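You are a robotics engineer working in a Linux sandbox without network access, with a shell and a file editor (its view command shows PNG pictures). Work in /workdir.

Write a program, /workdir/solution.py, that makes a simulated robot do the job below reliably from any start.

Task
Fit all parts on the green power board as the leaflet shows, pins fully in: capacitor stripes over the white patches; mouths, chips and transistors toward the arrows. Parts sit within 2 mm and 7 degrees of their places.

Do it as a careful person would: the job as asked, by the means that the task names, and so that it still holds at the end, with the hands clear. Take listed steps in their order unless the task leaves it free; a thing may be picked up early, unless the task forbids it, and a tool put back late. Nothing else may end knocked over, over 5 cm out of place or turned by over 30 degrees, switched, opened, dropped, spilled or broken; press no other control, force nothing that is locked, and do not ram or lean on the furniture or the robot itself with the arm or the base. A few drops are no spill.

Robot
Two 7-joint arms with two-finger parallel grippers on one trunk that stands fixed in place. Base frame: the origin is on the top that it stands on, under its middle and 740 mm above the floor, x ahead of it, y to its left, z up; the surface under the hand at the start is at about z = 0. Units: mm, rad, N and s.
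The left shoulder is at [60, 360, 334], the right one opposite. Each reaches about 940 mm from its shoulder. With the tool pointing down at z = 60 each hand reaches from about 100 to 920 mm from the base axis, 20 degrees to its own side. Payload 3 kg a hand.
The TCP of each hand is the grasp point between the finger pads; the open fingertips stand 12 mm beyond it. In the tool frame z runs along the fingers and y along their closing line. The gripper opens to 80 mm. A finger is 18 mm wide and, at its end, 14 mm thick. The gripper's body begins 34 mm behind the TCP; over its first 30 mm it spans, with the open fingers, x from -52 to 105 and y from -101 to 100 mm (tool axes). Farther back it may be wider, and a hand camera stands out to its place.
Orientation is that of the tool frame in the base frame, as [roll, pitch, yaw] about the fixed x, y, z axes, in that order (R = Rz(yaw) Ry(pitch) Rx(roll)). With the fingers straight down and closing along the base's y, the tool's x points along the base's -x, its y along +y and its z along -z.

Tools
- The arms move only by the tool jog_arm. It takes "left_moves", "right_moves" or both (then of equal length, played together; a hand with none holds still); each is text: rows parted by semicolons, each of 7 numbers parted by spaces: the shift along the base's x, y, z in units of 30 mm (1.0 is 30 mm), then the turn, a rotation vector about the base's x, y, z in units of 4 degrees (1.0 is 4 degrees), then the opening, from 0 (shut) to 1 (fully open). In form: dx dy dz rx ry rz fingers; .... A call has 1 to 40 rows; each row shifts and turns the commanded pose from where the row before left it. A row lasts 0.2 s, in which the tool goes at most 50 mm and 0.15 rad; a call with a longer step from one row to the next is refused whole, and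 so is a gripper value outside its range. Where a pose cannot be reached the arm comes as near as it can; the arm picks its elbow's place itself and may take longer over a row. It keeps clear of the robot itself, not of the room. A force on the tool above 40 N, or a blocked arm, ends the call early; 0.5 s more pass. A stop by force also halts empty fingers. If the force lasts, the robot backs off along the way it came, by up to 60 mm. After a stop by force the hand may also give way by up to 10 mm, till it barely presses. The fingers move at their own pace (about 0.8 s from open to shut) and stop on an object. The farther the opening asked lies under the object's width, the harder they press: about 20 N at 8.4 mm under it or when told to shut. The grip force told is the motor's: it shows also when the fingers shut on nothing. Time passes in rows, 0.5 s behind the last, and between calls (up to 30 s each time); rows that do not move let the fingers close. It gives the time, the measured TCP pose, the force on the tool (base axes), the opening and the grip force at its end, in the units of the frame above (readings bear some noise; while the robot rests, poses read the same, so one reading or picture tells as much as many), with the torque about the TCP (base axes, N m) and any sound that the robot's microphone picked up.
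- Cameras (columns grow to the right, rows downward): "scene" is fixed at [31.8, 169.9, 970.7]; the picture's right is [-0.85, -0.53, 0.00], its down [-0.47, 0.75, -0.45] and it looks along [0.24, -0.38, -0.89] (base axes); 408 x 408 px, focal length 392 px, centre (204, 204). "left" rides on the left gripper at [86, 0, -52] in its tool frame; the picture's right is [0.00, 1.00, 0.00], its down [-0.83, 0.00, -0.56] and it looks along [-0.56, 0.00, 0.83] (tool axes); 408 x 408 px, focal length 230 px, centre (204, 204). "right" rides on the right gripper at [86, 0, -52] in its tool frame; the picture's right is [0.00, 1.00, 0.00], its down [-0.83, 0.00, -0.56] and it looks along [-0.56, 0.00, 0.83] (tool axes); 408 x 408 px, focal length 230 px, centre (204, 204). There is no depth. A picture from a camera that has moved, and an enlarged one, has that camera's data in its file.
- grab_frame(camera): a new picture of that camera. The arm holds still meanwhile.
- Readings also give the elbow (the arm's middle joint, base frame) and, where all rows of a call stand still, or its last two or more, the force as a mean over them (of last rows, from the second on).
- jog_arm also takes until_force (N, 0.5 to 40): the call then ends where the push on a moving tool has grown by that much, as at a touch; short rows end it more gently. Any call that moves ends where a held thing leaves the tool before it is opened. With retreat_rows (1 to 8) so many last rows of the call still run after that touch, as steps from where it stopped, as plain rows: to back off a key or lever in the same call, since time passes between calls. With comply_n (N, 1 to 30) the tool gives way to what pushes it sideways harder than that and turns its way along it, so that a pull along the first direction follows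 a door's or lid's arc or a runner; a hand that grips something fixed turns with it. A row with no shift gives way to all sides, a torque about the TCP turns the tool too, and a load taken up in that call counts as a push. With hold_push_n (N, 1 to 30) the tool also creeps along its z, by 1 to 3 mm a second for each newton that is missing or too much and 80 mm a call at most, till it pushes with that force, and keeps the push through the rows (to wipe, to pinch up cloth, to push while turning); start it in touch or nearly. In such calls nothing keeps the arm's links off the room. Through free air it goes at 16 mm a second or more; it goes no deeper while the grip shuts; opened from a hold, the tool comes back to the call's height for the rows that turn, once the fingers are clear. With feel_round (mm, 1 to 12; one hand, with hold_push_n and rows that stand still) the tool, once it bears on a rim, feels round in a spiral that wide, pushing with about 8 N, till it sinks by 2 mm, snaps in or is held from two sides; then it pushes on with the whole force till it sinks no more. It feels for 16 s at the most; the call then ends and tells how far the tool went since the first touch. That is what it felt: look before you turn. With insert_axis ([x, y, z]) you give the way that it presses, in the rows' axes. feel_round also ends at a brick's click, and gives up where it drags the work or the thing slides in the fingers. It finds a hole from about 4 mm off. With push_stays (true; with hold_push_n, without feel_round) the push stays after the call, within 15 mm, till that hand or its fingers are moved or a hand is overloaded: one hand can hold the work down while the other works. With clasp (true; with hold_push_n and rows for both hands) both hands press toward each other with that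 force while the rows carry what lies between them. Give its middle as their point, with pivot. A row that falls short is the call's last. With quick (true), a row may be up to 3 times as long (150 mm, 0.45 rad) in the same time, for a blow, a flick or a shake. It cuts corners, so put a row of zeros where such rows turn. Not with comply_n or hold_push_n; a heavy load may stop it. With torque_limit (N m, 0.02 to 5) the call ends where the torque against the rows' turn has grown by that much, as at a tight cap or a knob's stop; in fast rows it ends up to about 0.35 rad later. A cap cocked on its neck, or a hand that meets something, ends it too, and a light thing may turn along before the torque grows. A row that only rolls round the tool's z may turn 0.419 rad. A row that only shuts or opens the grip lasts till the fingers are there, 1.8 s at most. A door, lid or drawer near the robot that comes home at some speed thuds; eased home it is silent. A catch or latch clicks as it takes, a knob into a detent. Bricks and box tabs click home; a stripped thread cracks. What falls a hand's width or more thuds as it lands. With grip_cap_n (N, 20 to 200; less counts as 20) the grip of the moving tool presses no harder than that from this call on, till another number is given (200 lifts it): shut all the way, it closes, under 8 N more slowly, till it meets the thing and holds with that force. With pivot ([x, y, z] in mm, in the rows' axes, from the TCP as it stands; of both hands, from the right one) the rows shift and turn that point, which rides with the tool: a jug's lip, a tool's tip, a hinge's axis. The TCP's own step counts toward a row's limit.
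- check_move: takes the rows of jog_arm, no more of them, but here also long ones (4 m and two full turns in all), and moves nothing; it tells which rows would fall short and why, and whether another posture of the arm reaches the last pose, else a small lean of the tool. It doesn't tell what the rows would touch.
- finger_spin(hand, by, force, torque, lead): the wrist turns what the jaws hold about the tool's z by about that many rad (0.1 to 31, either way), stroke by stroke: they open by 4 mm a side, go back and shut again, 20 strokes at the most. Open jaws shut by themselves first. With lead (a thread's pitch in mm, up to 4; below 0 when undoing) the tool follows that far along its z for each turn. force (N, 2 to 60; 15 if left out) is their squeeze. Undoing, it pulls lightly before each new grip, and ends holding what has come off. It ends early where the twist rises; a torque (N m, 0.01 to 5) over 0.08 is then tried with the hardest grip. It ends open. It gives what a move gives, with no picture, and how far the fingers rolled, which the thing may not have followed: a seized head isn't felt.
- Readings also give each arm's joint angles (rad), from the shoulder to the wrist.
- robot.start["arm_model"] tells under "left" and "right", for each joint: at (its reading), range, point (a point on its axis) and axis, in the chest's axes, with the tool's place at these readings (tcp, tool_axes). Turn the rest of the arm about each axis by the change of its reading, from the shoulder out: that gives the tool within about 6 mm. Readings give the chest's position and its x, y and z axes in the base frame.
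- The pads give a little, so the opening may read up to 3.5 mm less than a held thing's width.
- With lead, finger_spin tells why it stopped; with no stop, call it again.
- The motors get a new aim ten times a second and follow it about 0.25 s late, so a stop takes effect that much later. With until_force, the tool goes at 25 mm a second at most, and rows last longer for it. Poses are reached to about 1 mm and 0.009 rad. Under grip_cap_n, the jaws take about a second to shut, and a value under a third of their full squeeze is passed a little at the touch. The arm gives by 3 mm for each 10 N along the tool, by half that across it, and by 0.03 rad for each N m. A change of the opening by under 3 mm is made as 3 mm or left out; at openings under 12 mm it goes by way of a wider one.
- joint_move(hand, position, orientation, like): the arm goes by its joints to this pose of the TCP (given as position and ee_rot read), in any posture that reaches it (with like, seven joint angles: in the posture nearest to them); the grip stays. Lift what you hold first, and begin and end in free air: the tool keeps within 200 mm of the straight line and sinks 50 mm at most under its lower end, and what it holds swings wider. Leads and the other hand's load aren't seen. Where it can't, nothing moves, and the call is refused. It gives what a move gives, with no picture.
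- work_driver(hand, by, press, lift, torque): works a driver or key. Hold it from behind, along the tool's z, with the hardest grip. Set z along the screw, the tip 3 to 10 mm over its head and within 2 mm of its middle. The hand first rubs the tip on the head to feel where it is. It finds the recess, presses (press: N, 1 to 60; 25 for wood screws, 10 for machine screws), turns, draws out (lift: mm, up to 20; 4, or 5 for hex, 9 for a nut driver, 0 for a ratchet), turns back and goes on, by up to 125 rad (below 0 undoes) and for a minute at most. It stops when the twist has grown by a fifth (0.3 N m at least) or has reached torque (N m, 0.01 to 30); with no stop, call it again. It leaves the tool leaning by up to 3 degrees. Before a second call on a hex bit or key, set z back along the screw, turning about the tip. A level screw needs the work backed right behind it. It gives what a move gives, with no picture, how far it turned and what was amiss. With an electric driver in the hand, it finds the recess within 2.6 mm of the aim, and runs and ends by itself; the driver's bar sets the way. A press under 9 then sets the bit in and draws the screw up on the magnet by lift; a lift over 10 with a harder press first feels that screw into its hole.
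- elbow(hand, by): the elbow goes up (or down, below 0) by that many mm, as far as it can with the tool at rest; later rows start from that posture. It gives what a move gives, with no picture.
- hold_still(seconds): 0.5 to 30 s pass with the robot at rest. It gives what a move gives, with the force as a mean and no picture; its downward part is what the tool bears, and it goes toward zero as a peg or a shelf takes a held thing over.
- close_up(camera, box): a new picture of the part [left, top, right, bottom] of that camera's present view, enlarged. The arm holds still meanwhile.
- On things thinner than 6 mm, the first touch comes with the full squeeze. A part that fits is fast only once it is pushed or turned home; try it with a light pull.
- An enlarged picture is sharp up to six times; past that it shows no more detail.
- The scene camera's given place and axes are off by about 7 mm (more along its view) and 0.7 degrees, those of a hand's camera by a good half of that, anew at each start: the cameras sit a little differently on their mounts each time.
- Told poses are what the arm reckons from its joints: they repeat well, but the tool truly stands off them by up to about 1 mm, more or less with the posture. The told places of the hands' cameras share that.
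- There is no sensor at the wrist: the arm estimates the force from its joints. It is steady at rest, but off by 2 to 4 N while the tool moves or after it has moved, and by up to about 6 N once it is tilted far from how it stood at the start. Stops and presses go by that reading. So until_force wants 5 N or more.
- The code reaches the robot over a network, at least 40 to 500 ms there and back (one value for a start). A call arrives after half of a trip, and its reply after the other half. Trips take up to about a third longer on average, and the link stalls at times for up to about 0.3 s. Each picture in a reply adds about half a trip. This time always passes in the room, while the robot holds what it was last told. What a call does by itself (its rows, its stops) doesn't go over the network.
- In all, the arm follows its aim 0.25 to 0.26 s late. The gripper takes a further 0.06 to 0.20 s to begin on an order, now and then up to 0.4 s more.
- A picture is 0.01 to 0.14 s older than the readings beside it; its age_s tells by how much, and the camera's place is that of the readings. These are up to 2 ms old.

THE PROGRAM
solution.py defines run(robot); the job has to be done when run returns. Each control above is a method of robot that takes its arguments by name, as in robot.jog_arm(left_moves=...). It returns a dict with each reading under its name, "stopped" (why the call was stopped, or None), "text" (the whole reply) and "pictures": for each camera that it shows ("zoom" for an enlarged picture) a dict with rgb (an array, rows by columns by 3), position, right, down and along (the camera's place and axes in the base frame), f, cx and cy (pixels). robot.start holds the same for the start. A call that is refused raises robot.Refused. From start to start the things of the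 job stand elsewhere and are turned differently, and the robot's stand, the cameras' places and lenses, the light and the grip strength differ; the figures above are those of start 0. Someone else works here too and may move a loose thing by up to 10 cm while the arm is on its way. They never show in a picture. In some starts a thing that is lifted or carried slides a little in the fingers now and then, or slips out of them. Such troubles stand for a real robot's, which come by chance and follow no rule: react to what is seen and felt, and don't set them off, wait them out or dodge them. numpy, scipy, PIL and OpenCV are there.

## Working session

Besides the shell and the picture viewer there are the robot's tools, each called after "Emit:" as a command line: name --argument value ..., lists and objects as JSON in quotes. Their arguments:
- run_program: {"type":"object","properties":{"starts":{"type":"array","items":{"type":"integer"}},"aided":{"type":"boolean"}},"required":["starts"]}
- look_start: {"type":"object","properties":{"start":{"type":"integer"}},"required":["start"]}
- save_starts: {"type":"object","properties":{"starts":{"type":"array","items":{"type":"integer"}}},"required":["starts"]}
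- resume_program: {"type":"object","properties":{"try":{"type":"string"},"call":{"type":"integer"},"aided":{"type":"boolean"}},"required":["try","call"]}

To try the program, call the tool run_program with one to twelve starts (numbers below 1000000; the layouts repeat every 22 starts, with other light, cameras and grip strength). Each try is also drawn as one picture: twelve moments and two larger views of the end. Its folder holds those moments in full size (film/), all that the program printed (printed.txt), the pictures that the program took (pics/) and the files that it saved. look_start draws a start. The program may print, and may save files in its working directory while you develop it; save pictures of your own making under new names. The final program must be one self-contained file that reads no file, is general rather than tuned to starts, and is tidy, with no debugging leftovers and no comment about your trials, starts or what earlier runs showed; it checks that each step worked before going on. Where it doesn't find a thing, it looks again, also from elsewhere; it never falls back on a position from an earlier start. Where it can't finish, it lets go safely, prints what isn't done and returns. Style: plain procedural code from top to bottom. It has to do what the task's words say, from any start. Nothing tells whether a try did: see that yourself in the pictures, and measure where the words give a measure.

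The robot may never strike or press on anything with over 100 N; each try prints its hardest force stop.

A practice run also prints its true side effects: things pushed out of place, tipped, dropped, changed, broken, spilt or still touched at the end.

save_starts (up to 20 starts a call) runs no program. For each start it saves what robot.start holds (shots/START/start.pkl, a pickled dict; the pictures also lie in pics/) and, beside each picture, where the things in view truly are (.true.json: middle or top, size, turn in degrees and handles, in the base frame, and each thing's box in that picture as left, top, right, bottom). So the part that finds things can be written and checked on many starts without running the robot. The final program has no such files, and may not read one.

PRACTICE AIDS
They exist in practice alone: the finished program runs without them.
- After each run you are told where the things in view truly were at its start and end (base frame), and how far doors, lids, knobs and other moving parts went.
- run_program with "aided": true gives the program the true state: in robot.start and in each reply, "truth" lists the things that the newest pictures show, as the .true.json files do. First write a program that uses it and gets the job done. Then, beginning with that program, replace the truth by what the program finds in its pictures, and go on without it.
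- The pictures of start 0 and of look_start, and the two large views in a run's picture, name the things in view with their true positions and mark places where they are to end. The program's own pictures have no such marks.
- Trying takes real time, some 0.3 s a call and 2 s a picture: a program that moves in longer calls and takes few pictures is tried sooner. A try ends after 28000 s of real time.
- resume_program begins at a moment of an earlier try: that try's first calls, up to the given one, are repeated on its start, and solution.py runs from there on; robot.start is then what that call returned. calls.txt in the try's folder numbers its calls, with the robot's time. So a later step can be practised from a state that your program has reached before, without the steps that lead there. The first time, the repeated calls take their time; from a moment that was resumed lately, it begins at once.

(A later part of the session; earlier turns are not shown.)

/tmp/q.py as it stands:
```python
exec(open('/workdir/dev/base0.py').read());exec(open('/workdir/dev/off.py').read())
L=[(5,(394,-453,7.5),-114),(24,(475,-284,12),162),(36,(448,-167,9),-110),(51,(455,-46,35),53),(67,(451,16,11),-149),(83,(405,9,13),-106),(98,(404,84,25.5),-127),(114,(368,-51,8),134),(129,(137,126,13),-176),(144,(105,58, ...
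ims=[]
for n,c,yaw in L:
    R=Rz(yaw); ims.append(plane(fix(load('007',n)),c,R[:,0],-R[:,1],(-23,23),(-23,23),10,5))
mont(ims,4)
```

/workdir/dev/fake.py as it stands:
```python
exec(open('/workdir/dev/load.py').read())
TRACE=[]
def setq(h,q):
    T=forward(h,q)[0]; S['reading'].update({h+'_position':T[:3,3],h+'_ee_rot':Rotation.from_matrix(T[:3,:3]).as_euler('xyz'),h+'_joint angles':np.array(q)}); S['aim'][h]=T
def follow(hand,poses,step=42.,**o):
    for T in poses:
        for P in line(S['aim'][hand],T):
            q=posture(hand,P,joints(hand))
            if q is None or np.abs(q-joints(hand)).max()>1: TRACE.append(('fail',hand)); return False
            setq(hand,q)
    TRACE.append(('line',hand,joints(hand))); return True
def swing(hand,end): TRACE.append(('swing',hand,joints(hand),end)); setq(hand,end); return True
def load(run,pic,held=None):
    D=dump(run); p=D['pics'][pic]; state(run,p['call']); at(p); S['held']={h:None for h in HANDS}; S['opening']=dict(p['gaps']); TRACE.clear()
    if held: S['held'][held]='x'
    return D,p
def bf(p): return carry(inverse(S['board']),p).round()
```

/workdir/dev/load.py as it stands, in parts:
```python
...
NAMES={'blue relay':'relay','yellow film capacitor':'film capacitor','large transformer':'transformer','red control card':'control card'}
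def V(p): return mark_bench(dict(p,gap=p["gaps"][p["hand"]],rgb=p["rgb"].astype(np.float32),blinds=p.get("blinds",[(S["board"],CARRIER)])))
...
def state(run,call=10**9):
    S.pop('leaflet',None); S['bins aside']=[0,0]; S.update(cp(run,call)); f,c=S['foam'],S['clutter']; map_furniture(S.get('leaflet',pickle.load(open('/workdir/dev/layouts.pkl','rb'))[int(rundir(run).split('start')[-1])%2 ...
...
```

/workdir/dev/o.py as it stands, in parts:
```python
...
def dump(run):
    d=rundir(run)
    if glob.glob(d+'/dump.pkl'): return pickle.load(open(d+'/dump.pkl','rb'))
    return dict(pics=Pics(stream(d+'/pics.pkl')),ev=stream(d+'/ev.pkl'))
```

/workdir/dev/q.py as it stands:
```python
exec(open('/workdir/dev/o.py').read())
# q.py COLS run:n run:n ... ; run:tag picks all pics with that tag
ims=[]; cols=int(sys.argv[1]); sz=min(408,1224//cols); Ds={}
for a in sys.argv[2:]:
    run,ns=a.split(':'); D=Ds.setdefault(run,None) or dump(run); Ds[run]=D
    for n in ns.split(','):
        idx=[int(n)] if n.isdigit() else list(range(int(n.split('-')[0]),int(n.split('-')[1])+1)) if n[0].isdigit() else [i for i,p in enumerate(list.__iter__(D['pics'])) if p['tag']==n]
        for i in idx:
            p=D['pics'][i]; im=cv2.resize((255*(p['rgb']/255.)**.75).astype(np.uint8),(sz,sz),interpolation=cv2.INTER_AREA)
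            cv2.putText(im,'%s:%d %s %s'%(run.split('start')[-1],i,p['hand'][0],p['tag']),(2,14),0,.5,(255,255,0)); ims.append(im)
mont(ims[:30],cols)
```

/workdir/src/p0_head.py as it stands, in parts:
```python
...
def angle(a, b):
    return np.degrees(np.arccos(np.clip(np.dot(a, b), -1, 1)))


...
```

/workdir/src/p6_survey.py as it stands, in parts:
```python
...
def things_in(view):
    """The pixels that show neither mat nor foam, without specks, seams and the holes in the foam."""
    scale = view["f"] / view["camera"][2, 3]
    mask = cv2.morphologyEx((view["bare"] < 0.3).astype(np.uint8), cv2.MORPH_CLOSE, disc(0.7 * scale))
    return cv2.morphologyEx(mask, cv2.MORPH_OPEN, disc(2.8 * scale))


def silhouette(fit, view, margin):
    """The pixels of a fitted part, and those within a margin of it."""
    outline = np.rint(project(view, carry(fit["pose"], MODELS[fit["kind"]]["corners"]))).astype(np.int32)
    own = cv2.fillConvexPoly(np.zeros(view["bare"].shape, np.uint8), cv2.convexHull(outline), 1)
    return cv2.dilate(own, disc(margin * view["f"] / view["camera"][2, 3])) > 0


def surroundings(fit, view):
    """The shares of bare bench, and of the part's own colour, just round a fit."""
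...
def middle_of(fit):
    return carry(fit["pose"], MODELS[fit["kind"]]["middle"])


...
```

View /workdir/v/a.png

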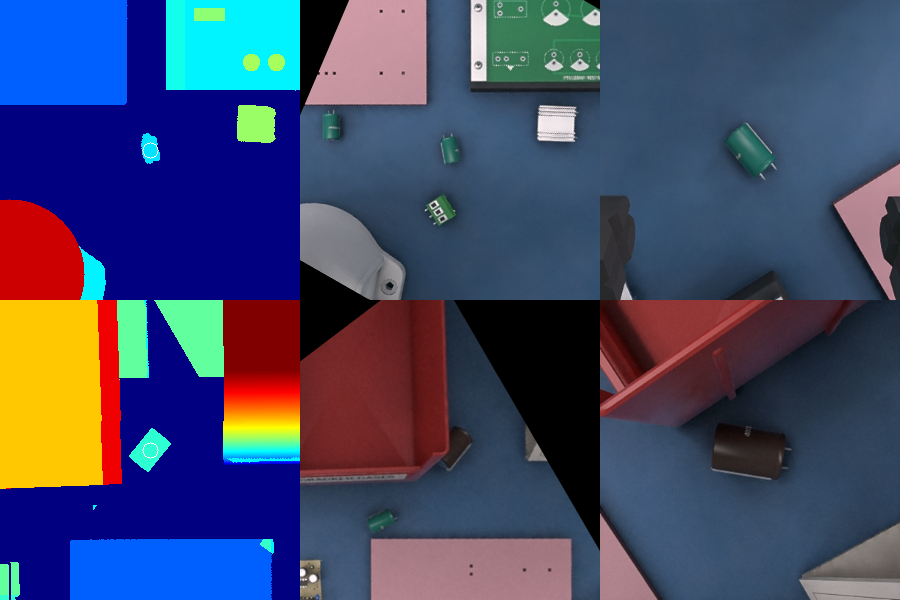

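```bash
cd /workdir; export OMP_NUM_THREADS=1; cat src/p6_survey.py; grep -n "def convincing" -A14 src/p5_fit.py; grep -n "def merit" -A8 src/*.py; python3 dev/q.py 4 031_start56:231,233,235,237,238,242,245,247 031_start53:194 031_start62:18,82,87
```

```text
# ---------------------------------------------------------------- looking for the loose parts

SURVEY = [(-390, -160), (-390, 150), (-130, 150), (-130, -160), (130, -160), (130, 150), (390, 150), (390, -160)]
FARTHER = [(-620, -160), (-620, 150), (-280, 300), (0, 0), (280, 300), (500, 0), (280, -330), (0, -300), (-280, -330)]
FROM_ABOVE = [(400, 90), (400, 70), (330, 60)]  # distances and elevations of the camera
FROM_ASIDE = [(340, 65), (340, 55), (300, 90)]
FROM_NEAR = [(230, 90), (230, 75), (320, 90), (320, 70), (230, 60), (400, 60)]


def pixel_grid(view):
    return np.stack(np.meshgrid(*[np.arange(len(view["rgb"]))] * 2), -1)


def open_bench(view):
    """The pixels of a picture in which neither furniture nor the hand's own fingers hide the bench."""
    pixels, fingers = pixel_grid(view), np.zeros(view["bare"].shape, np.uint8)
    for side in (1, -1):
        boxes = [(-13, 13, -3, 21, -15, 15), (-16, 16, 5, 55, -40, -15)]
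        corners = np.vstack([block("black", b[0:2], b[2:4], b[4:6])[1] for b in boxes]) + [0, view["gap"] / 2, 0]
        outline = np.rint(project(view, carry(view["tool"], corners * [1, side, 1]))).astype(np.int32)
        cv2.fillConvexPoly(fingers, cv2.convexHull(outline), 1)
    hidden = [S["furniture"][map_cells(on_level(view, pixels, z))] > z for z in (10, 20, 45, 75, 100, 128, 180)]
    return ~np.any(hidden, axis=0) & (fingers == 0)


def things_in(view):
    """The pixels that show neither mat nor foam, without specks, seams and the holes in the foam."""
    scale = view["f"] / view["camera"][2, 3]
    mask = cv2.morphologyEx((view["bare"] < 0.3).astype(np.uint8), cv2.MORPH_CLOSE, disc(0.7 * scale))
    return cv2.morphologyEx(mask, cv2.MORPH_OPEN, disc(2.8 * scale))


def silhouette(fit, view, margin):
    """The pixels of a fitted part, and those within a margin of it."""
    outline = np.rint(project(view, carry(fit["pose"], MODELS[fit["kind"]]["corners"]))).astype(np.int32)
    own = cv2.fillConvexPoly(np.zeros(view["bare"].shape, np.uint8), cv2.convexHull(outline), 1)
    return cv2.dilate(own, disc(margin * view["f"] / view["camera"][2, 3])) > 0


def surroundings(fit, view):
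    """The shares of bare bench, and of the part's own colour, just round a fit."""
    around = silhouette(fit, view, 4) & ~silhouette(fit, view, 2)
    if not around.any():
        return 0, 1
    bare = view["bare"][around]
    return bare.mean(), (likeness(view["rgb"][around], MARKS[fit["kind"]][0][0]) * (1 - bare)).mean()


def stands_out(fit, view):
    """Whether a fit is a thing of its own, and not just a corner of something bigger of its colour."""
    return surroundings(fit, view)[1] < 0.4


def note_bench(view, without=None):
    """Enters in the maps where a picture shows foam and loose things, leaving out the part of one fit."""
    things, usable = things_in(view), open_bench(view).astype(np.uint8)
    i, j = map_cells(on_level(view, [(0, 0), (0, 407), (407, 0), (407, 407)], 0))
    i, j = np.meshgrid(np.arange(i.min(), i.max() + 1), np.arange(j.min(), j.max() + 1), indexing="ij")
    cells = np.stack([i + MAP_CORNER[0], j + MAP_CORNER[1], np.full_like(i, FOAM_TOP)], -1)
    pixels = project(view, carry(S["board"], cells))
    seen = sample(usable, pixels, cv2.BORDER_CONSTANT) > 0
    known = seen & (sample(view["pads"] | (1 - things), pixels) > 0)
    S["foam"][i[known], j[known]] = sample(view["pads"], pixels)[known]
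    if without:
        things[silhouette(without, view, 3)] = 0
    S["clutter"][i[seen], j[seen]] = CLUTTER * sample(things, pixels)[seen]
    underside = carry(without["pose"], MODELS[without["kind"]]["corners"])[:, 2].min() if without else 0
    if underside > FOAM_TOP + 3:  # what the part lies on is no higher than that
        near = np.linalg.norm((carry(S["board"], cells) - middle_of(without))[..., :2], axis=2) < 40
        S["clutter"][i[near], j[near]] = np.minimum(S["clutter"][i[near], j[near]], int(underside))


def rough_fit(kind, view, spot, reach):
    tries = [refine(kind, set_down(kind, T, view["camera"][:3, 3]), [view], (3, 2), trust=ON_BENCH)
             for _, T in match_templates(kind, view, spot, reach, RESTING)[:2]]
    return max(tries, key=lambda f: f["score"])


def spot_parts(view, kinds):
    """Rough fits of all parts of these kinds that a picture from far above may show."""
    scale = view["f"] / view["camera"][2, 3]
    things = things_in(view)
    things[cv2.dilate(cv2.morphologyEx(things, cv2.MORPH_OPEN, disc(24 * scale)), disc(scale)) > 0] = 0
    things *= open_bench(view)
    fits = []
    for kind in kinds:
        spots = []
        for where, least in [(likeness(view["rgb"], paint), least) for paint, least in MARKS[kind]] + [(view["pads"], 100)]:
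            painted = (where * things).astype(np.float32)
            density, area = cv2.GaussianBlur(painted, (0, 0), 7 * scale), cv2.boxFilter(painted, -1, (int(40 * scale),) * 2) * 1600
            peaks = (area > least) & (density > least / 700) & (density == cv2.dilate(density, disc(11 * scale)))
            for spot in on_level(view, np.argwhere(peaks)[:, ::-1], 12):
                if all(np.linalg.norm(spot - other) > 10 for other in spots):
                    spots.append(spot)
        fits += [rough_fit(kind, view, spot, 14) for spot in spots]
    return [f for f in fits if f["colours"] > 0.1 and stands_out(f, view)]


def middle_of(fit):
    return carry(fit["pose"], MODELS[fit["kind"]]["middle"])


def lies_near(fit, spot, distance):
    return np.linalg.norm((middle_of(fit) - spot)[:2]) < distance


def is_loose(fit):
    """Whether a fit is not just one of the parts that are in the board already."""
    return not any(lies_near(fit, (S["board"] @ place_pose(n))[:3, 3], 11) for n in S["fitted"])


def quality(fit):
    return fit["colours"] + 2 * fit["edges"]


def sort_out(fits):
    """The fits, the best first, with a mark on those whose place a better one explains."""
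    kept = []
    for fit in sorted(fits, key=lambda f: -f["score"]):
        near = [other for other in kept if lies_near(other, middle_of(fit), 14)]
        if all(other["kind"] != fit["kind"] for other in near):
            kept.append(dict(fit, rival=bool(near)))
    return sorted(kept, key=lambda f: f["rival"] - quality(f))


def convincing(fit):
    return fit["colours"] > 0.05 and fit["edges"] > 0.25


def take_stock(view, kinds):
    """Notes what a picture from above shows: foam, things in the way, and parts of these kinds."""
    note_bench(view)
    S["seen"] = sort_out(S["seen"] + spot_parts(view, kinds))
    map_heights()


def scan(target, kinds, stands):
    """Looks over a stretch of the bench for parts of these kinds."""
    view = look(target * [1, 1, 0], 190, stands)
    if view:
        take_stock(view, kinds)


def scan_board(kind):
    """Looks for a part that has fallen on the board."""
    view = look(S["board"][:3, 3], 150, FROM_ASIDE[::-1])
    spots = carry(S["board"], [(x, y, BOARD_TOP + 8) for x in range(-120, 121, 30) for y in range(-60, 61, 30)])
    fits = [rough_fit(kind, view, spot, 18) for spot in spots] if view else []
    S["seen"] = sort_out(S["seen"] + sort_out([f for f in fits if is_loose(f) and convincing(f)])[:2])


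def survey(kinds, spots, stands):
    for x, y in spots:
        scan(carry(S["board"], [x, y, 0]), kinds, stands)


def examine(candidate, wary=True):
    """A close look at a part that was seen from afar: its likeliest fits and the picture, or None if it is not there."""
    kind, spot = candidate["kind"], middle_of(candidate)
    S["seen"] = [fit for fit in S["seen"] if fit is not candidate]
    view = look(spot, 80, FROM_NEAR)
    for reach in (16, 60) if view else ():
        fits = recognise(kind, view, spot, reach)
        if np.linalg.norm(middle_of(fits[0]) - spot) > 12:
            fits = sorted(fits + recognise(kind, view, middle_of(fits[0]), 12), key=merit, reverse=True)[:4]
        least = 1.25 if wary and surroundings(fits[0], view)[0] < 0.5 else 0.9
        if not (convincing(fits[0]) and quality(fits[0]) > least and is_loose(fits[0]) and stands_out(fits[0], view)):
            continue
        there = middle_of(fits[0])
        rivals = [recognise(other, view, there, 14)[0]
                  for other in {f["kind"] for f in S["seen"] if lies_near(f, there, 14)} - {kind}]
        if all(rival["score"] < fits[0]["score"] or not lies_near(rival, there, 12) for rival in rivals):
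            aside = surroundings(fits[0], view)[0] < 0.4 and look(there, 60, [(200, 55), (260, 55), (260, 45)])
            if aside:
                fits[0] = best_height(fits[0], [view, dict(aside, slack=np.eye(3))])
            S["seen"] = [f for f in S["seen"] if not lies_near(f, there, 12)]
            note_bench(view, fits[0])
            map_heights()
            return fits, view
    return None


def locate(kind):
    """Finds a loose part of this kind, looking farther and farther afield."""
    lost = S.pop("lost at", [])
    if lost:
        for spot in np.linspace(*lost, 1 + int(np.linalg.norm((lost[0] - lost[1])[:2]) / 150)):
            scan(spot, [kind], FROM_ASIDE[::-1])
        scan_board(kind)
    for stage in range(7):
        missed = []
        while candidate := next((fit for fit in S["seen"] if fit["kind"] == kind), None):
            if found := examine(candidate, stage < 3):
                return found
            missed.append(middle_of(candidate))
        if stage == 0 and missed:
            scan(missed[0], [kind], FROM_ASIDE[::-1])
        elif stage == 2:
            scan_board(kind)
        elif 0 < stage < 6:
            survey([kind], FARTHER if stage in (3, 5) else SURVEY, FROM_ABOVE if stage < 4 else FROM_ASIDE)
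    return None
src/p5_fit.py:233:def merit(fit):
src/p5_fit.py-234-    return fit["score"] * (1 if rests(fit) else 0.85)
src/p5_fit.py-235-
src/p5_fit.py-236-
src/p5_fit.py-237-def twins(kind, pose, flips):
src/p5_fit.py-238-    """The poses in which a part would have much the same outline."""
src/p5_fit.py-239-    middle = shift(*MODELS[kind]["middle"])
src/p5_fit.py-240-    rolls = range(0, 360, 20) if kind in ROUND else (0, 180)
src/p5_fit.py-241-    return [pose @ middle @ turn("x", flip) @ turn("z", roll) @ inverse(middle) for flip in flips for roll in rolls]
```

View /workdir/v/a.png

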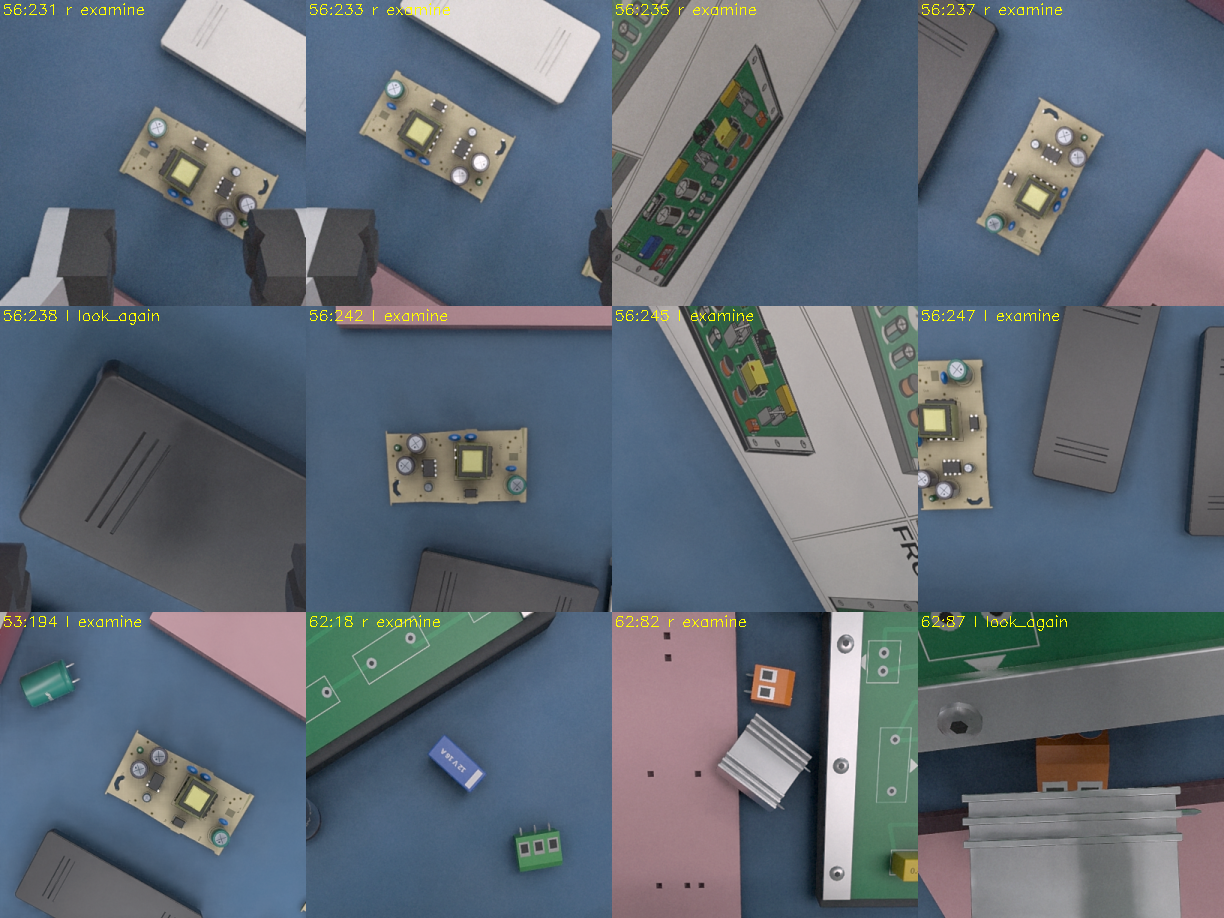

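```bash
cd /workdir; export OMP_NUM_THREADS=1; cat > dev/t11.py <<'E'
exec(open('/workdir/dev/fake.py').read())
rows=[]
for run in sorted(glob.glob('runs/03[01]_*'))+sorted(glob.glob('runs/02[6-9]_*')):
    run=run.split('/')[-1]
    try: D=dump(run); state(run)
    except Exception as x: continue
    for e in D['ev']:
        if e[0]=='examine' and e[2]:
            f=e[2][0][0]; n=e[2][1]['n']; p=D['pics'][n]
            if not p.get('truth'): continue
            c=middle_of(f); d=min([np.linalg.norm(np.array(x['centre'])-c) for x in p['truth'] if NAMES.get(x['name'],x['name'])==f['kind'] and 'centre' in x] or [99])
            v=V(p); bare,own=surroundings(f,v)
            th=things_in(v); nl,lab=cv2.connectedComponents(th); sil=silhouette(f,v,0.5); ids=[i for i in np.unique(lab[sil]) if i]; blob=np.isin(lab,ids).sum()/max(sil.sum(),1)
            rows.append((run[:3]+':'+run.split('start')[1],n,f['kind'],d,angle(f['pose'][:3,2],[0,0,1]),f['score'],f['colours'],f['edges'],f.get('pins',0),bare,own,blob,c[2]))
pickle.dump(rows,open('dev/ex.pkl','wb')); print(len(rows))
fmt=lambda r:'%s p%d %s d%.0f t%.0f s%.0f c%.2f e%.2f p%.2f bare%.2f own%.2f blob%.1f z%.0f'%(r[0],r[1],r[2][:9],*r[3:])
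print('FALSE'); [print(fmt(r)) for r in rows if r[3]>12]
print('WEAK TRUE'); [print(fmt(r)) for r in sorted([r for r in rows if r[3]<=12 and (r[9]<.75 or r[6]+2*r[7]+.6*r[8]<1.6)],key=lambda r:r[6]+2*r[7]+.6*r[8])[:32]]
E
python3 dev/t11.py
```

```text
835
FALSE
030:11 p32 heat sink d99 t72 s486 c0.93 e0.64 p0.72 bare1.00 own0.00 blob0.8 z10
030:11 p34 heat sink d99 t90 s491 c1.00 e0.72 p0.91 bare1.00 own0.00 blob0.9 z6
030:9 p20 large cap d217 t90 s135 c0.49 e0.35 p0.04 bare0.53 own0.13 blob2.5 z13
030:9 p24 large cap d274 t89 s186 c0.67 e0.37 p0.01 bare0.58 own0.01 blob1.6 z12
031:44 p221 large cap d220 t91 s153 c0.56 e0.32 p0.12 bare0.51 own0.13 blob2.7 z12
031:44 p224 large cap d244 t91 s145 c0.50 e0.39 p0.01 bare0.72 own0.08 blob2.7 z12
031:44 p252 heat sink d146 t90 s464 c1.00 e0.69 p0.92 bare1.00 own0.00 blob0.9 z7
031:44 p253 heat sink d146 t90 s463 c1.00 e0.69 p0.90 bare1.00 own0.00 blob0.9 z7
031:44 p255 heat sink d146 t90 s464 c1.00 e0.69 p0.91 bare1.00 own0.00 blob0.9 z7
031:44 p256 heat sink d146 t90 s462 c1.00 e0.69 p0.89 bare1.00 own0.00 blob0.9 z7
031:44 p257 heat sink d146 t90 s462 c1.00 e0.69 p0.88 bare1.00 own0.00 blob0.9 z7
031:44 p258 heat sink d146 t90 s462 c1.00 e0.69 p0.89 bare1.00 own0.00 blob0.9 z7
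031:44 p259 heat sink d146 t90 s462 c1.00 e0.69 p0.88 bare1.00 own0.00 blob0.9 z7
031:44 p260 heat sink d146 t90 s462 c1.00 e0.69 p0.89 bare1.00 own0.00 blob0.9 z7
031:44 p261 heat sink d146 t90 s462 c1.00 e0.69 p0.89 bare1.00 own0.00 blob0.9 z7
031:44 p262 heat sink d146 t90 s462 c1.00 e0.69 p0.88 bare1.00 own0.00 blob0.9 z7
031:44 p263 heat sink d146 t90 s463 c1.00 e0.69 p0.90 bare1.00 own0.00 blob0.9 z7
031:44 p264 heat sink d146 t90 s461 c1.00 e0.69 p0.88 bare1.00 own0.00 blob0.9 z7
031:44 p265 heat sink d146 t90 s462 c1.00 e0.69 p0.89 bare1.00 own0.00 blob0.9 z7
031:44 p266 heat sink d146 t90 s462 c1.00 e0.69 p0.88 bare1.00 own0.00 blob0.9 z7
031:44 p274 heat sink d146 t90 s462 c1.00 e0.69 p0.89 bare1.00 own0.00 blob0.9 z7
031:44 p275 heat sink d146 t90 s463 c1.00 e0.69 p0.93 bare1.00 own0.00 blob0.9 z7
031:44 p276 heat sink d146 t90 s464 c1.00 e0.69 p0.91 bare1.00 own0.00 blob0.9 z7
031:44 p277 heat sink d146 t90 s463 c1.00 e0.69 p0.90 bare1.00 own0.00 blob0.9 z7
031:44 p278 heat sink d146 t90 s463 c1.00 e0.69 p0.91 bare1.00 own0.00 blob0.9 z7
031:44 p279 heat sink d146 t90 s463 c1.00 e0.69 p0.90 bare1.00 own0.00 blob0.9 z7
031:44 p280 heat sink d146 t90 s464 c1.00 e0.70 p0.91 bare1.00 own0.00 blob0.9 z7
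031:44 p281 heat sink d146 t90 s464 c1.00 e0.70 p0.90 bare1.00 own0.00 blob0.9 z7
031:44 p282 heat sink d146 t90 s464 c1.00 e0.70 p0.89 bare1.00 own0.00 blob0.9 z7
031:44 p283 heat sink d146 t90 s464 c1.00 e0.69 p0.90 bare1.00 own0.00 blob0.9 z7
031:44 p284 heat sink d146 t90 s464 c1.00 e0.70 p0.90 bare1.00 own0.00 blob0.9 z7
031:44 p285 heat sink d146 t90 s463 c1.00 e0.69 p0.90 bare1.00 own0.00 blob0.9 z7
031:44 p286 heat sink d146 t90 s464 c1.00 e0.69 p0.91 bare1.00 own0.00 blob0.9 z7
031:44 p287 heat sink d146 t90 s463 c1.00 e0.69 p0.90 bare1.00 own0.00 blob0.9 z7
031:44 p297 heat sink d146 t90 s463 c1.00 e0.68 p0.93 bare1.00 own0.00 blob0.9 z7
031:44 p298 heat sink d146 t90 s462 c1.00 e0.69 p0.91 bare1.00 own0.00 blob0.9 z7
031:44 p299 heat sink d146 t90 s461 c1.00 e0.68 p0.91 bare1.00 own0.00 blob0.9 z7
031:44 p300 heat sink d146 t90 s460 c1.00 e0.67 p0.92 bare1.00 own0.00 blob0.9 z7
031:44 p301 heat sink d146 t90 s462 c1.00 e0.68 p0.91 bare1.00 own0.00 blob0.9 z7
031:44 p302 heat sink d146 t90 s462 c1.00 e0.69 p0.91 bare1.00 own0.00 blob0.9 z7
031:44 p303 heat sink d146 t90 s460 c1.00 e0.67 p0.91 bare1.00 own0.00 blob0.9 z7
031:44 p304 heat sink d146 t90 s461 c1.00 e0.68 p0.91 bare1.00 own0.00 blob0.9 z7
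031:44 p305 heat sink d146 t90 s460 c1.00 e0.69 p0.83 bare1.00 own0.00 blob0.9 z7
031:44 p306 heat sink d146 t90 s460 c1.00 e0.68 p0.91 bare1.00 own0.00 blob0.9 z7
031:44 p307 heat sink d146 t90 s460 c1.00 e0.68 p0.91 bare1.00 own0.00 blob0.9 z7
031:44 p308 heat sink d146 t90 s461 c1.00 e0.68 p0.92 bare1.00 own0.00 blob0.9 z7
031:44 p309 heat sink d146 t90 s462 c1.00 e0.68 p0.92 bare1.00 own0.00 blob0.9 z7
031:44 p310 heat sink d146 t90 s460 c1.00 e0.68 p0.91 bare1.00 own0.00 blob0.9 z7
031:48 p217 control c d159 t150 s75 c0.64 e0.47 p0.01 bare0.00 own0.00 blob32.5 z17
031:48 p219 control c d155 t178 s89 c0.87 e0.46 p0.33 bare0.08 own0.01 blob43.5 z16
031:48 p221 control c d156 t163 s133 c0.82 e0.33 p0.12 bare0.00 own0.01 blob34.9 z25
031:48 p223 control c d167 t180 s89 c0.92 e0.49 p0.23 bare0.04 own0.01 blob43.7 z16
031:48 p227 control c d159 t179 s73 c0.78 e0.45 p0.20 bare0.00 own0.01 blob40.0 z17
031:48 p229 control c d158 t180 s83 c0.91 e0.52 p0.11 bare0.00 own0.01 blob40.6 z17
031:48 p231 control c d158 t179 s90 c0.89 e0.52 p0.27 bare0.00 own0.01 blob38.7 z21
031:48 p233 control c d155 t179 s89 c0.91 e0.48 p0.26 bare0.04 own0.01 blob41.5 z16
031:48 p237 control c d161 t171 s139 c0.88 e0.39 p0.06 bare0.00 own0.01 blob37.3 z23
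031:48 p239 control c d157 t179 s79 c0.74 e0.51 p0.27 bare0.00 own0.01 blob42.8 z16
031:48 p241 control c d161 t164 s142 c0.85 e0.39 p0.08 bare0.00 own0.01 blob36.5 z24
031:48 p243 control c d157 t179 s84 c0.82 e0.53 p0.24 bare0.00 own0.01 blob42.7 z16
031:48 p245 control c d158 t180 s77 c0.90 e0.51 p0.03 bare0.00 own0.01 blob40.5 z16
031:48 p278 large cap d408 t90 s198 c0.77 e0.28 p0.01 bare0.33 own0.05 blob2.2 z12
031:48 p280 large cap d405 t91 s188 c0.73 e0.29 p0.00 bare0.31 own0.05 blob4.2 z12
031:48 p282 large cap d392 t89 s206 c0.76 e0.33 p0.00 bare0.51 own0.04 blob3.7 z12
031:48 p284 large cap d408 t90 s179 c0.65 e0.32 p0.00 bare0.52 own0.03 blob4.0 z12
031:48 p289 large cap d302 t91 s159 c0.58 e0.36 p0.03 bare0.53 own0.15 blob2.5 z12
031:48 p301 heat sink d99 t90 s487 c1.00 e0.80 p0.91 bare1.00 own0.00 blob0.9 z7
031:48 p303 heat sink d99 t100 s488 c0.99 e0.65 p0.64 bare1.00 own0.00 blob0.9 z10
031:48 p310 heat sink d99 t92 s491 c0.98 e0.58 p0.67 bare0.79 own0.01 blob1.9 z14
031:48 p320 heat sink d99 t90 s313 c0.65 e0.50 p0.54 bare0.87 own0.12 blob0.8 z14
031:48 p322 heat sink d99 t90 s487 c0.99 e0.73 p0.90 bare1.00 own0.00 blob0.9 z7
031:52 p207 large cap d330 t0 s190 c0.94 e0.52 p0.00 bare0.82 own0.18 blob1.0 z26
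031:52 p211 large cap d277 t1 s190 c0.95 e0.51 p0.00 bare1.00 own0.00 blob0.9 z18
031:52 p216 large cap d279 t1 s183 c0.94 e0.48 p0.00 bare1.00 own0.00 blob0.9 z18
031:52 p221 large cap d250 t87 s309 c0.88 e0.53 p0.97 bare1.00 own0.00 blob0.8 z12
031:52 p232 large cap d366 t80 s280 c0.90 e0.37 p0.00 bare0.20 own0.04 blob15.2 z12
031:53 p194 large cap d216 t90 s146 c0.53 e0.35 p0.03 bare0.53 own0.15 blob2.5 z13
031:53 p198 large cap d217 t90 s138 c0.50 e0.31 p0.10 bare0.53 own0.11 blob2.6 z12
031:56 p231 large cap d350 t89 s169 c0.57 e0.42 p0.01 bare0.74 own0.09 blob3.9 z12
031:56 p233 large cap d309 t91 s164 c0.59 e0.33 p0.16 bare0.52 own0.15 blob2.5 z12
031:56 p235 large cap d243 t89 s224 c0.82 e0.36 p0.10 bare0.31 own0.13 blob13.5 z13
031:56 p237 large cap d247 t89 s232 c0.89 e0.33 p0.01 bare0.55 own0.05 blob1.6 z12
031:56 p239 large cap d257 t90 s251 c0.89 e0.41 p0.00 bare0.51 own0.03 blob3.8 z13
031:56 p242 large cap d206 t89 s182 c0.64 e0.31 p0.52 bare0.50 own0.25 blob2.6 z13
031:56 p244 large cap d317 t88 s192 c0.65 e0.36 p0.44 bare0.48 own0.23 blob2.3 z12
031:56 p245 large cap d254 t65 s285 c0.99 e0.26 p0.00 bare0.30 own0.05 blob14.2 z17
031:56 p247 large cap d261 t62 s270 c0.92 e0.27 p0.00 bare0.59 own0.03 blob4.0 z16
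031:56 p249 large cap d197 t91 s162 c0.59 e0.34 p0.09 bare0.52 own0.12 blob2.6 z12
031:58 p208 large cap d330 t83 s258 c0.86 e0.30 p0.10 bare0.30 own0.03 blob15.6 z12
031:58 p210 large cap d486 t92 s173 c0.62 e0.34 p0.22 bare0.51 own0.16 blob2.6 z12
031:58 p253 heat sink d292 t90 s495 c1.00 e0.85 p0.85 bare1.00 own0.00 blob0.9 z6
031:61 p208 large cap d324 t90 s303 c0.92 e0.56 p0.94 bare1.00 own0.00 blob0.9 z12
031:61 p232 heat sink d99 t90 s485 c1.00 e0.69 p0.92 bare1.00 own0.00 blob0.9 z6
031:61 p245 heat sink d99 t90 s465 c1.00 e0.69 p0.95 bare1.00 own0.00 blob0.9 z7
031:61 p247 heat sink d99 t91 s465 c1.00 e0.64 p0.96 bare1.00 own0.00 blob0.9 z6
031:62 p82 heat sink d226 t90 s335 c0.90 e0.38 p0.24 bare0.95 own0.00 blob0.8 z14
027:11 p19 heat sink d99 t90 s490 c1.00 e0.80 p0.95 bare1.00 own0.00 blob0.9 z6
027:11 p31 heat sink d99 t90 s526 c1.00 e0.79 p0.14 bare0.99 own0.01 blob0.9 z7
027:12 p27 large cap d99 t91 s270 c0.99 e0.38 p0.00 bare0.49 own0.08 blob7.2 z34
027:12 p30 heat sink d99 t90 s490 c1.00 e0.76 p0.91 bare1.00 own0.00 blob0.9 z6
027:12 p32 heat sink d99 t101 s485 c0.99 e0.67 p0.61 bare1.00 own0.00 blob0.9 z10
027:12 p33 large cap d446 t89 s310 c0.96 e0.54 p0.97 bare1.00 own0.00 blob0.9 z12
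027:13 p18 heat sink d99 t112 s419 c0.92 e0.51 p0.50 bare0.99 own0.00 blob0.8 z18
027:13 p26 heat sink d99 t90 s474 c1.00 e0.75 p0.86 bare1.00 own0.00 blob0.9 z6
027:13 p34 large cap d441 t92 s302 c0.92 e0.50 p0.95 bare1.00 own0.00 blob0.9 z12
027:14 p21 heat sink d99 t90 s467 c1.00 e0.72 p0.86 bare1.00 own0.00 blob0.9 z7
027:14 p29 heat sink d99 t95 s516 c1.00 e0.76 p0.61 bare0.98 own0.00 blob0.8 z11
027:15 p22 heat sink d99 t90 s479 c1.00 e0.71 p0.94 bare1.00 own0.00 blob0.9 z6
027:15 p23 large cap d525 t1 s160 c0.91 e0.37 p0.00 bare0.80 own0.02 blob9.0 z18
027:16 p31 large cap d260 t90 s281 c0.88 e0.48 p0.92 bare1.00 own0.00 blob0.8 z12
027:18 p23 heat sink d99 t90 s469 c1.00 e0.71 p0.93 bare1.00 own0.00 blob0.9 z7
027:19 p21 fuse hold d226 t4 s112 c0.67 e0.36 p0.00 bare0.00 own0.20 blob23.6 z13
027:19 p29 heat sink d498 t90 s492 c1.00 e0.76 p0.97 bare1.00 own0.00 blob0.9 z6
027:20 p20 large cap d578 t90 s274 c0.93 e0.43 p0.55 bare1.00 own0.00 blob0.9 z12
027:20 p23 heat sink d99 t90 s483 c1.00 e0.77 p0.94 bare1.00 own0.00 blob0.9 z7
027:20 p27 control c d15 t180 s46 c0.55 e0.38 p0.12 bare0.61 own0.18 blob3.1 z16
027:21 p28 large cap d622 t89 s228 c0.84 e0.34 p0.02 bare0.52 own0.04 blob4.3 z13
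027:21 p29 heat sink d99 t90 s483 c1.00 e0.74 p0.85 bare1.00 own0.00 blob0.9 z6
WEAK TRUE
031:62 p90 control c d7 t44 s59 c0.61 e0.30 p0.00 bare0.75 own0.01 blob12.6 z23
027:18 p20 control c d4 t45 s63 c0.56 e0.33 p0.00 bare0.85 own0.00 blob11.9 z23
031:53 p256 ring chok d2 t2 s101 c0.55 e0.34 p0.00 bare1.00 own0.00 blob0.8 z19
030:19 p32 orange te d4 t90 s79 c0.43 e0.41 p0.01 bare0.97 own0.02 blob0.8 z7
031:54 p60 ring chok d2 t3 s106 c0.61 e0.33 p0.00 bare1.00 own0.00 blob0.9 z19
031:61 p194 ring chok d2 t2 s103 c0.51 e0.38 p0.00 bare1.00 own0.00 blob0.8 z19
027:19 p31 ring chok d2 t2 s107 c0.53 e0.39 p0.00 bare1.00 own0.00 blob0.8 z19
031:44 p201 ring chok d2 t2 s119 c0.69 e0.33 p0.00 bare1.00 own0.00 blob0.9 z19
031:58 p41 ring chok d2 t2 s123 c0.59 e0.38 p0.00 bare1.00 own0.00 blob0.8 z19
031:48 p256 ring chok d2 t2 s111 c0.57 e0.39 p0.00 bare1.00 own0.00 blob0.8 z19
030:19 p30 orange te d4 t90 s77 c0.45 e0.45 p0.01 bare0.85 own0.07 blob0.9 z7
031:55 p256 ring chok d2 t1 s119 c0.64 e0.37 p0.00 bare1.00 own0.00 blob0.8 z19
027:12 p26 ring chok d2 t2 s118 c0.60 e0.39 p0.00 bare1.00 own0.00 blob0.8 z19
027:15 p26 ring chok d2 t2 s119 c0.63 e0.38 p0.00 bare1.00 own0.00 blob0.9 z19
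031:56 p209 ring chok d2 t2 s120 c0.57 e0.41 p0.00 bare1.00 own0.00 blob0.8 z19
027:21 p30 ring chok d2 t2 s121 c0.58 e0.41 p0.00 bare1.00 own0.00 blob0.8 z19
030:1 p23 ring chok d2 t2 s123 c0.62 e0.40 p0.00 bare1.00 own0.00 blob0.9 z19
031:55 p293 ring chok d3 t94 s93 c0.32 e0.29 p0.87 bare1.00 own0.00 blob0.6 z14
027:16 p22 ring chok d2 t3 s126 c0.62 e0.40 p0.00 bare1.00 own0.00 blob0.9 z19
031:61 p273 transform d2 t0 s198 c0.50 e0.46 p0.00 bare0.00 own0.00 blob16.4 z37
031:55 p265 ring chok d2 t94 s98 c0.41 e0.25 p0.89 bare1.00 own0.00 blob0.6 z13
031:54 p56 fuse hold d2 t44 s128 c0.51 e0.47 p0.00 bare0.89 own0.11 blob0.7 z10
027:17 p27 ring chok d2 t2 s123 c0.57 e0.44 p0.00 bare1.00 own0.00 blob0.8 z19
031:55 p295 ring chok d2 t93 s97 c0.46 e0.25 p0.81 bare1.00 own0.00 blob0.6 z13
027:18 p32 ring chok d2 t2 s137 c0.55 e0.46 p0.00 bare0.99 own0.00 blob0.9 z22
031:52 p198 ring chok d2 t3 s129 c0.66 e0.42 p0.00 bare1.00 own0.00 blob0.8 z19
031:55 p263 ring chok d2 t92 s104 c0.47 e0.26 p0.87 bare0.80 own0.00 blob17.2 z13
027:13 p22 ring chok d2 t3 s132 c0.65 e0.43 p0.00 bare1.00 own0.00 blob0.8 z19
027:14 p24 ring chok d2 t0 s136 c0.69 e0.42 p0.00 bare1.00 own0.00 blob0.9 z19
031:58 p198 ring chok d2 t1 s132 c0.67 e0.43 p0.00 bare1.00 own0.00 blob0.9 z19
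031:62 p132 large cap d8 t0 s153 c0.87 e0.36 p0.00 bare0.54 own0.02 blob18.8 z22
031:62 p154 large cap d8 t1 s154 c0.87 e0.37 p0.00 bare0.53 own0.02 blob19.1 z22
```

```bash
cd /workdir; export OMP_NUM_THREADS=1; grep -n "" runs/031_start54/log.txt | awk '$2>=539 && $2<=560' | cut -c1-150 | head -12; grep -E "peck|measure_held|CONFIRM 5|set_in 5" runs/031_start54/log.txt | awk '$1>1100 && $1<1800' | cut -c1-130; sed -n '1,200p' runs/031_start54/calls.txt >/dev/null; sed -n '545,560p' runs/031_start54/calls.txt | cut -c1-220; python3 dev/q.py 4 031_start54:93-97,60,111,115
```

```text
226: 539  876   measure_held [pic93 pic94 pic95] -> {r seat w13 c0.5 -1.6 -0.4 18.3 sl2 cl-180}   
227: 539  876   own_fit -> <green t 2 -1 8 t178 s118 c0.77 e0.50 p0.00>   
228: 539  876  inspect -> {r seat w13 c0.5 -1.6 -0.4 18.3 sl2 cl-180} g60.2/12.2 N31 p93-95 
229: 543  884   sight_place -> (367 -130 22)  p96-96 
230: 545  886    own_fit -> <green t 2 -1 8 t178 s111 c0.70 e0.50 p0.00>   
231: 545  886   has_slipped -> False  p97-97 
232: 549  890    follow r False M0.23 6 off [ 0.  -0.1  9.3] F [0.6, 0.5, 0.6] 
233: 550  892    follow r False M0.23 9 off [0.2 0.  9.2] F [-0.3, -0.7, 1.6] 
234: 554  895    follow r False M0.11 6 off [-0.3  0.   9.4] F [0.6, 0.9, 1.0] 
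235: 555  897    follow r False M0.17 9 off [0.  0.1 9.4] F [0.1, 1.6, 1.2] 
236: 558  900    follow r False M0.21 6 off [-0.2  0.   9.1] F [0.5, 2.3, -0.1] 
237: 559  901    follow r False M0.19 9 off [0.2 0.1 9.1] F [1.1, -1.4, 0.2] 
1164 1552   peck -> False   
1165 1553  set_in 5 -> False  p117-118 
1174 1569   measure_held [pic119 pic120 pic121] -> {r seat w13 c0.5 -1.6 -0.4 18.5 sl2 cl180}   
1288 1684   peck -> False   
1289 1685  set_in 5 -> False  p122-122 
1298 1700   measure_held [pic123 pic124 pic125] -> {r seat w13 c0.5 -1.6 -0.3 18.6 sl2 cl180}   
1414 1818   peck -> False   
1415 1819  set_in 5 -> False  p126-126 
1424 1834   measure_held [pic127 pic128 pic129] -> {r seat w13 c0.5 -1.8 -0.3 18.6 sl2 cl-180}   
1535 1948   peck -> False   
1536 1950  set_in 5 -> False  p130-130 
1559 1991   measure_held [pic133 pic134] -> {l hand over w24+10 c1.5 -0.2 -10.0 5.5 sl110 cl90}   
1571 2010   measure_held [pic135 pic136] -> {l hand over w24+10 c1.5 0.1 -9.5 7.5 sl108 cl90}   
1587 2038   measure_held [pic137 pic138 pic139] -> {r seat w13 c0.5 1.2 0.2 19.2 sl2 cl-0}   
1616 2071   peck -> True   
1619 2074  set_in 5 -> True  p140-142 
1620 2074  CONFIRM 5 True truth True d0.6 y0 t0 z18
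1620 2074  RESULT 5 True 1242s examine3 put_down2 inspect9 peck9
1659 2154   measure_held [pic149 pic150] -> {r hand over w18+10 c1.9 0.3 -8.3 -0.6 sl100 cl96}   
1672 2172   measure_held [pic151 pic152 pic153] -> {l seat w18 c1.0 -0.4 0.3 26.8 sl0 cl-42}   
1689 2202   peck -> True   
1744 2295   measure_held [pic168 pic169] -> {r hand over w18+10 c2.0 3.7 5.4 -4.2 sl90 cl-120}   
1759 2333   measure_held [pic170 pic171 pic172] -> {l seat w18 c0.6 -1.5 1.5 23.1 sl1 cl-46}   
1770 2383   measure_held [pic173 pic174 pic175] -> {l seat w18 c0.6 -1.6 2.0 23.6 sl1 cl-50}   
1787 2410   peck -> True   
1791 2412  RESULT 6 True 338s examine5 put_down2 inspect3 peck2 travel5
545 885.5 s close_up
546 887.4 s jog_arm
547 888.1 s jog_arm
548 888.9 s jog_arm
549 890.2 s jog_arm
550 891.7 s jog_arm
551 892.6 s jog_arm
552 893.4 s jog_arm
553 894.1 s jog_arm
554 895.3 s jog_arm
555 896.9 s jog_arm
556 897.6 s jog_arm
557 898.4 s jog_arm
558 899.5 s jog_arm
559 901.0 s jog_arm
560 901.8 s jog_arm
```

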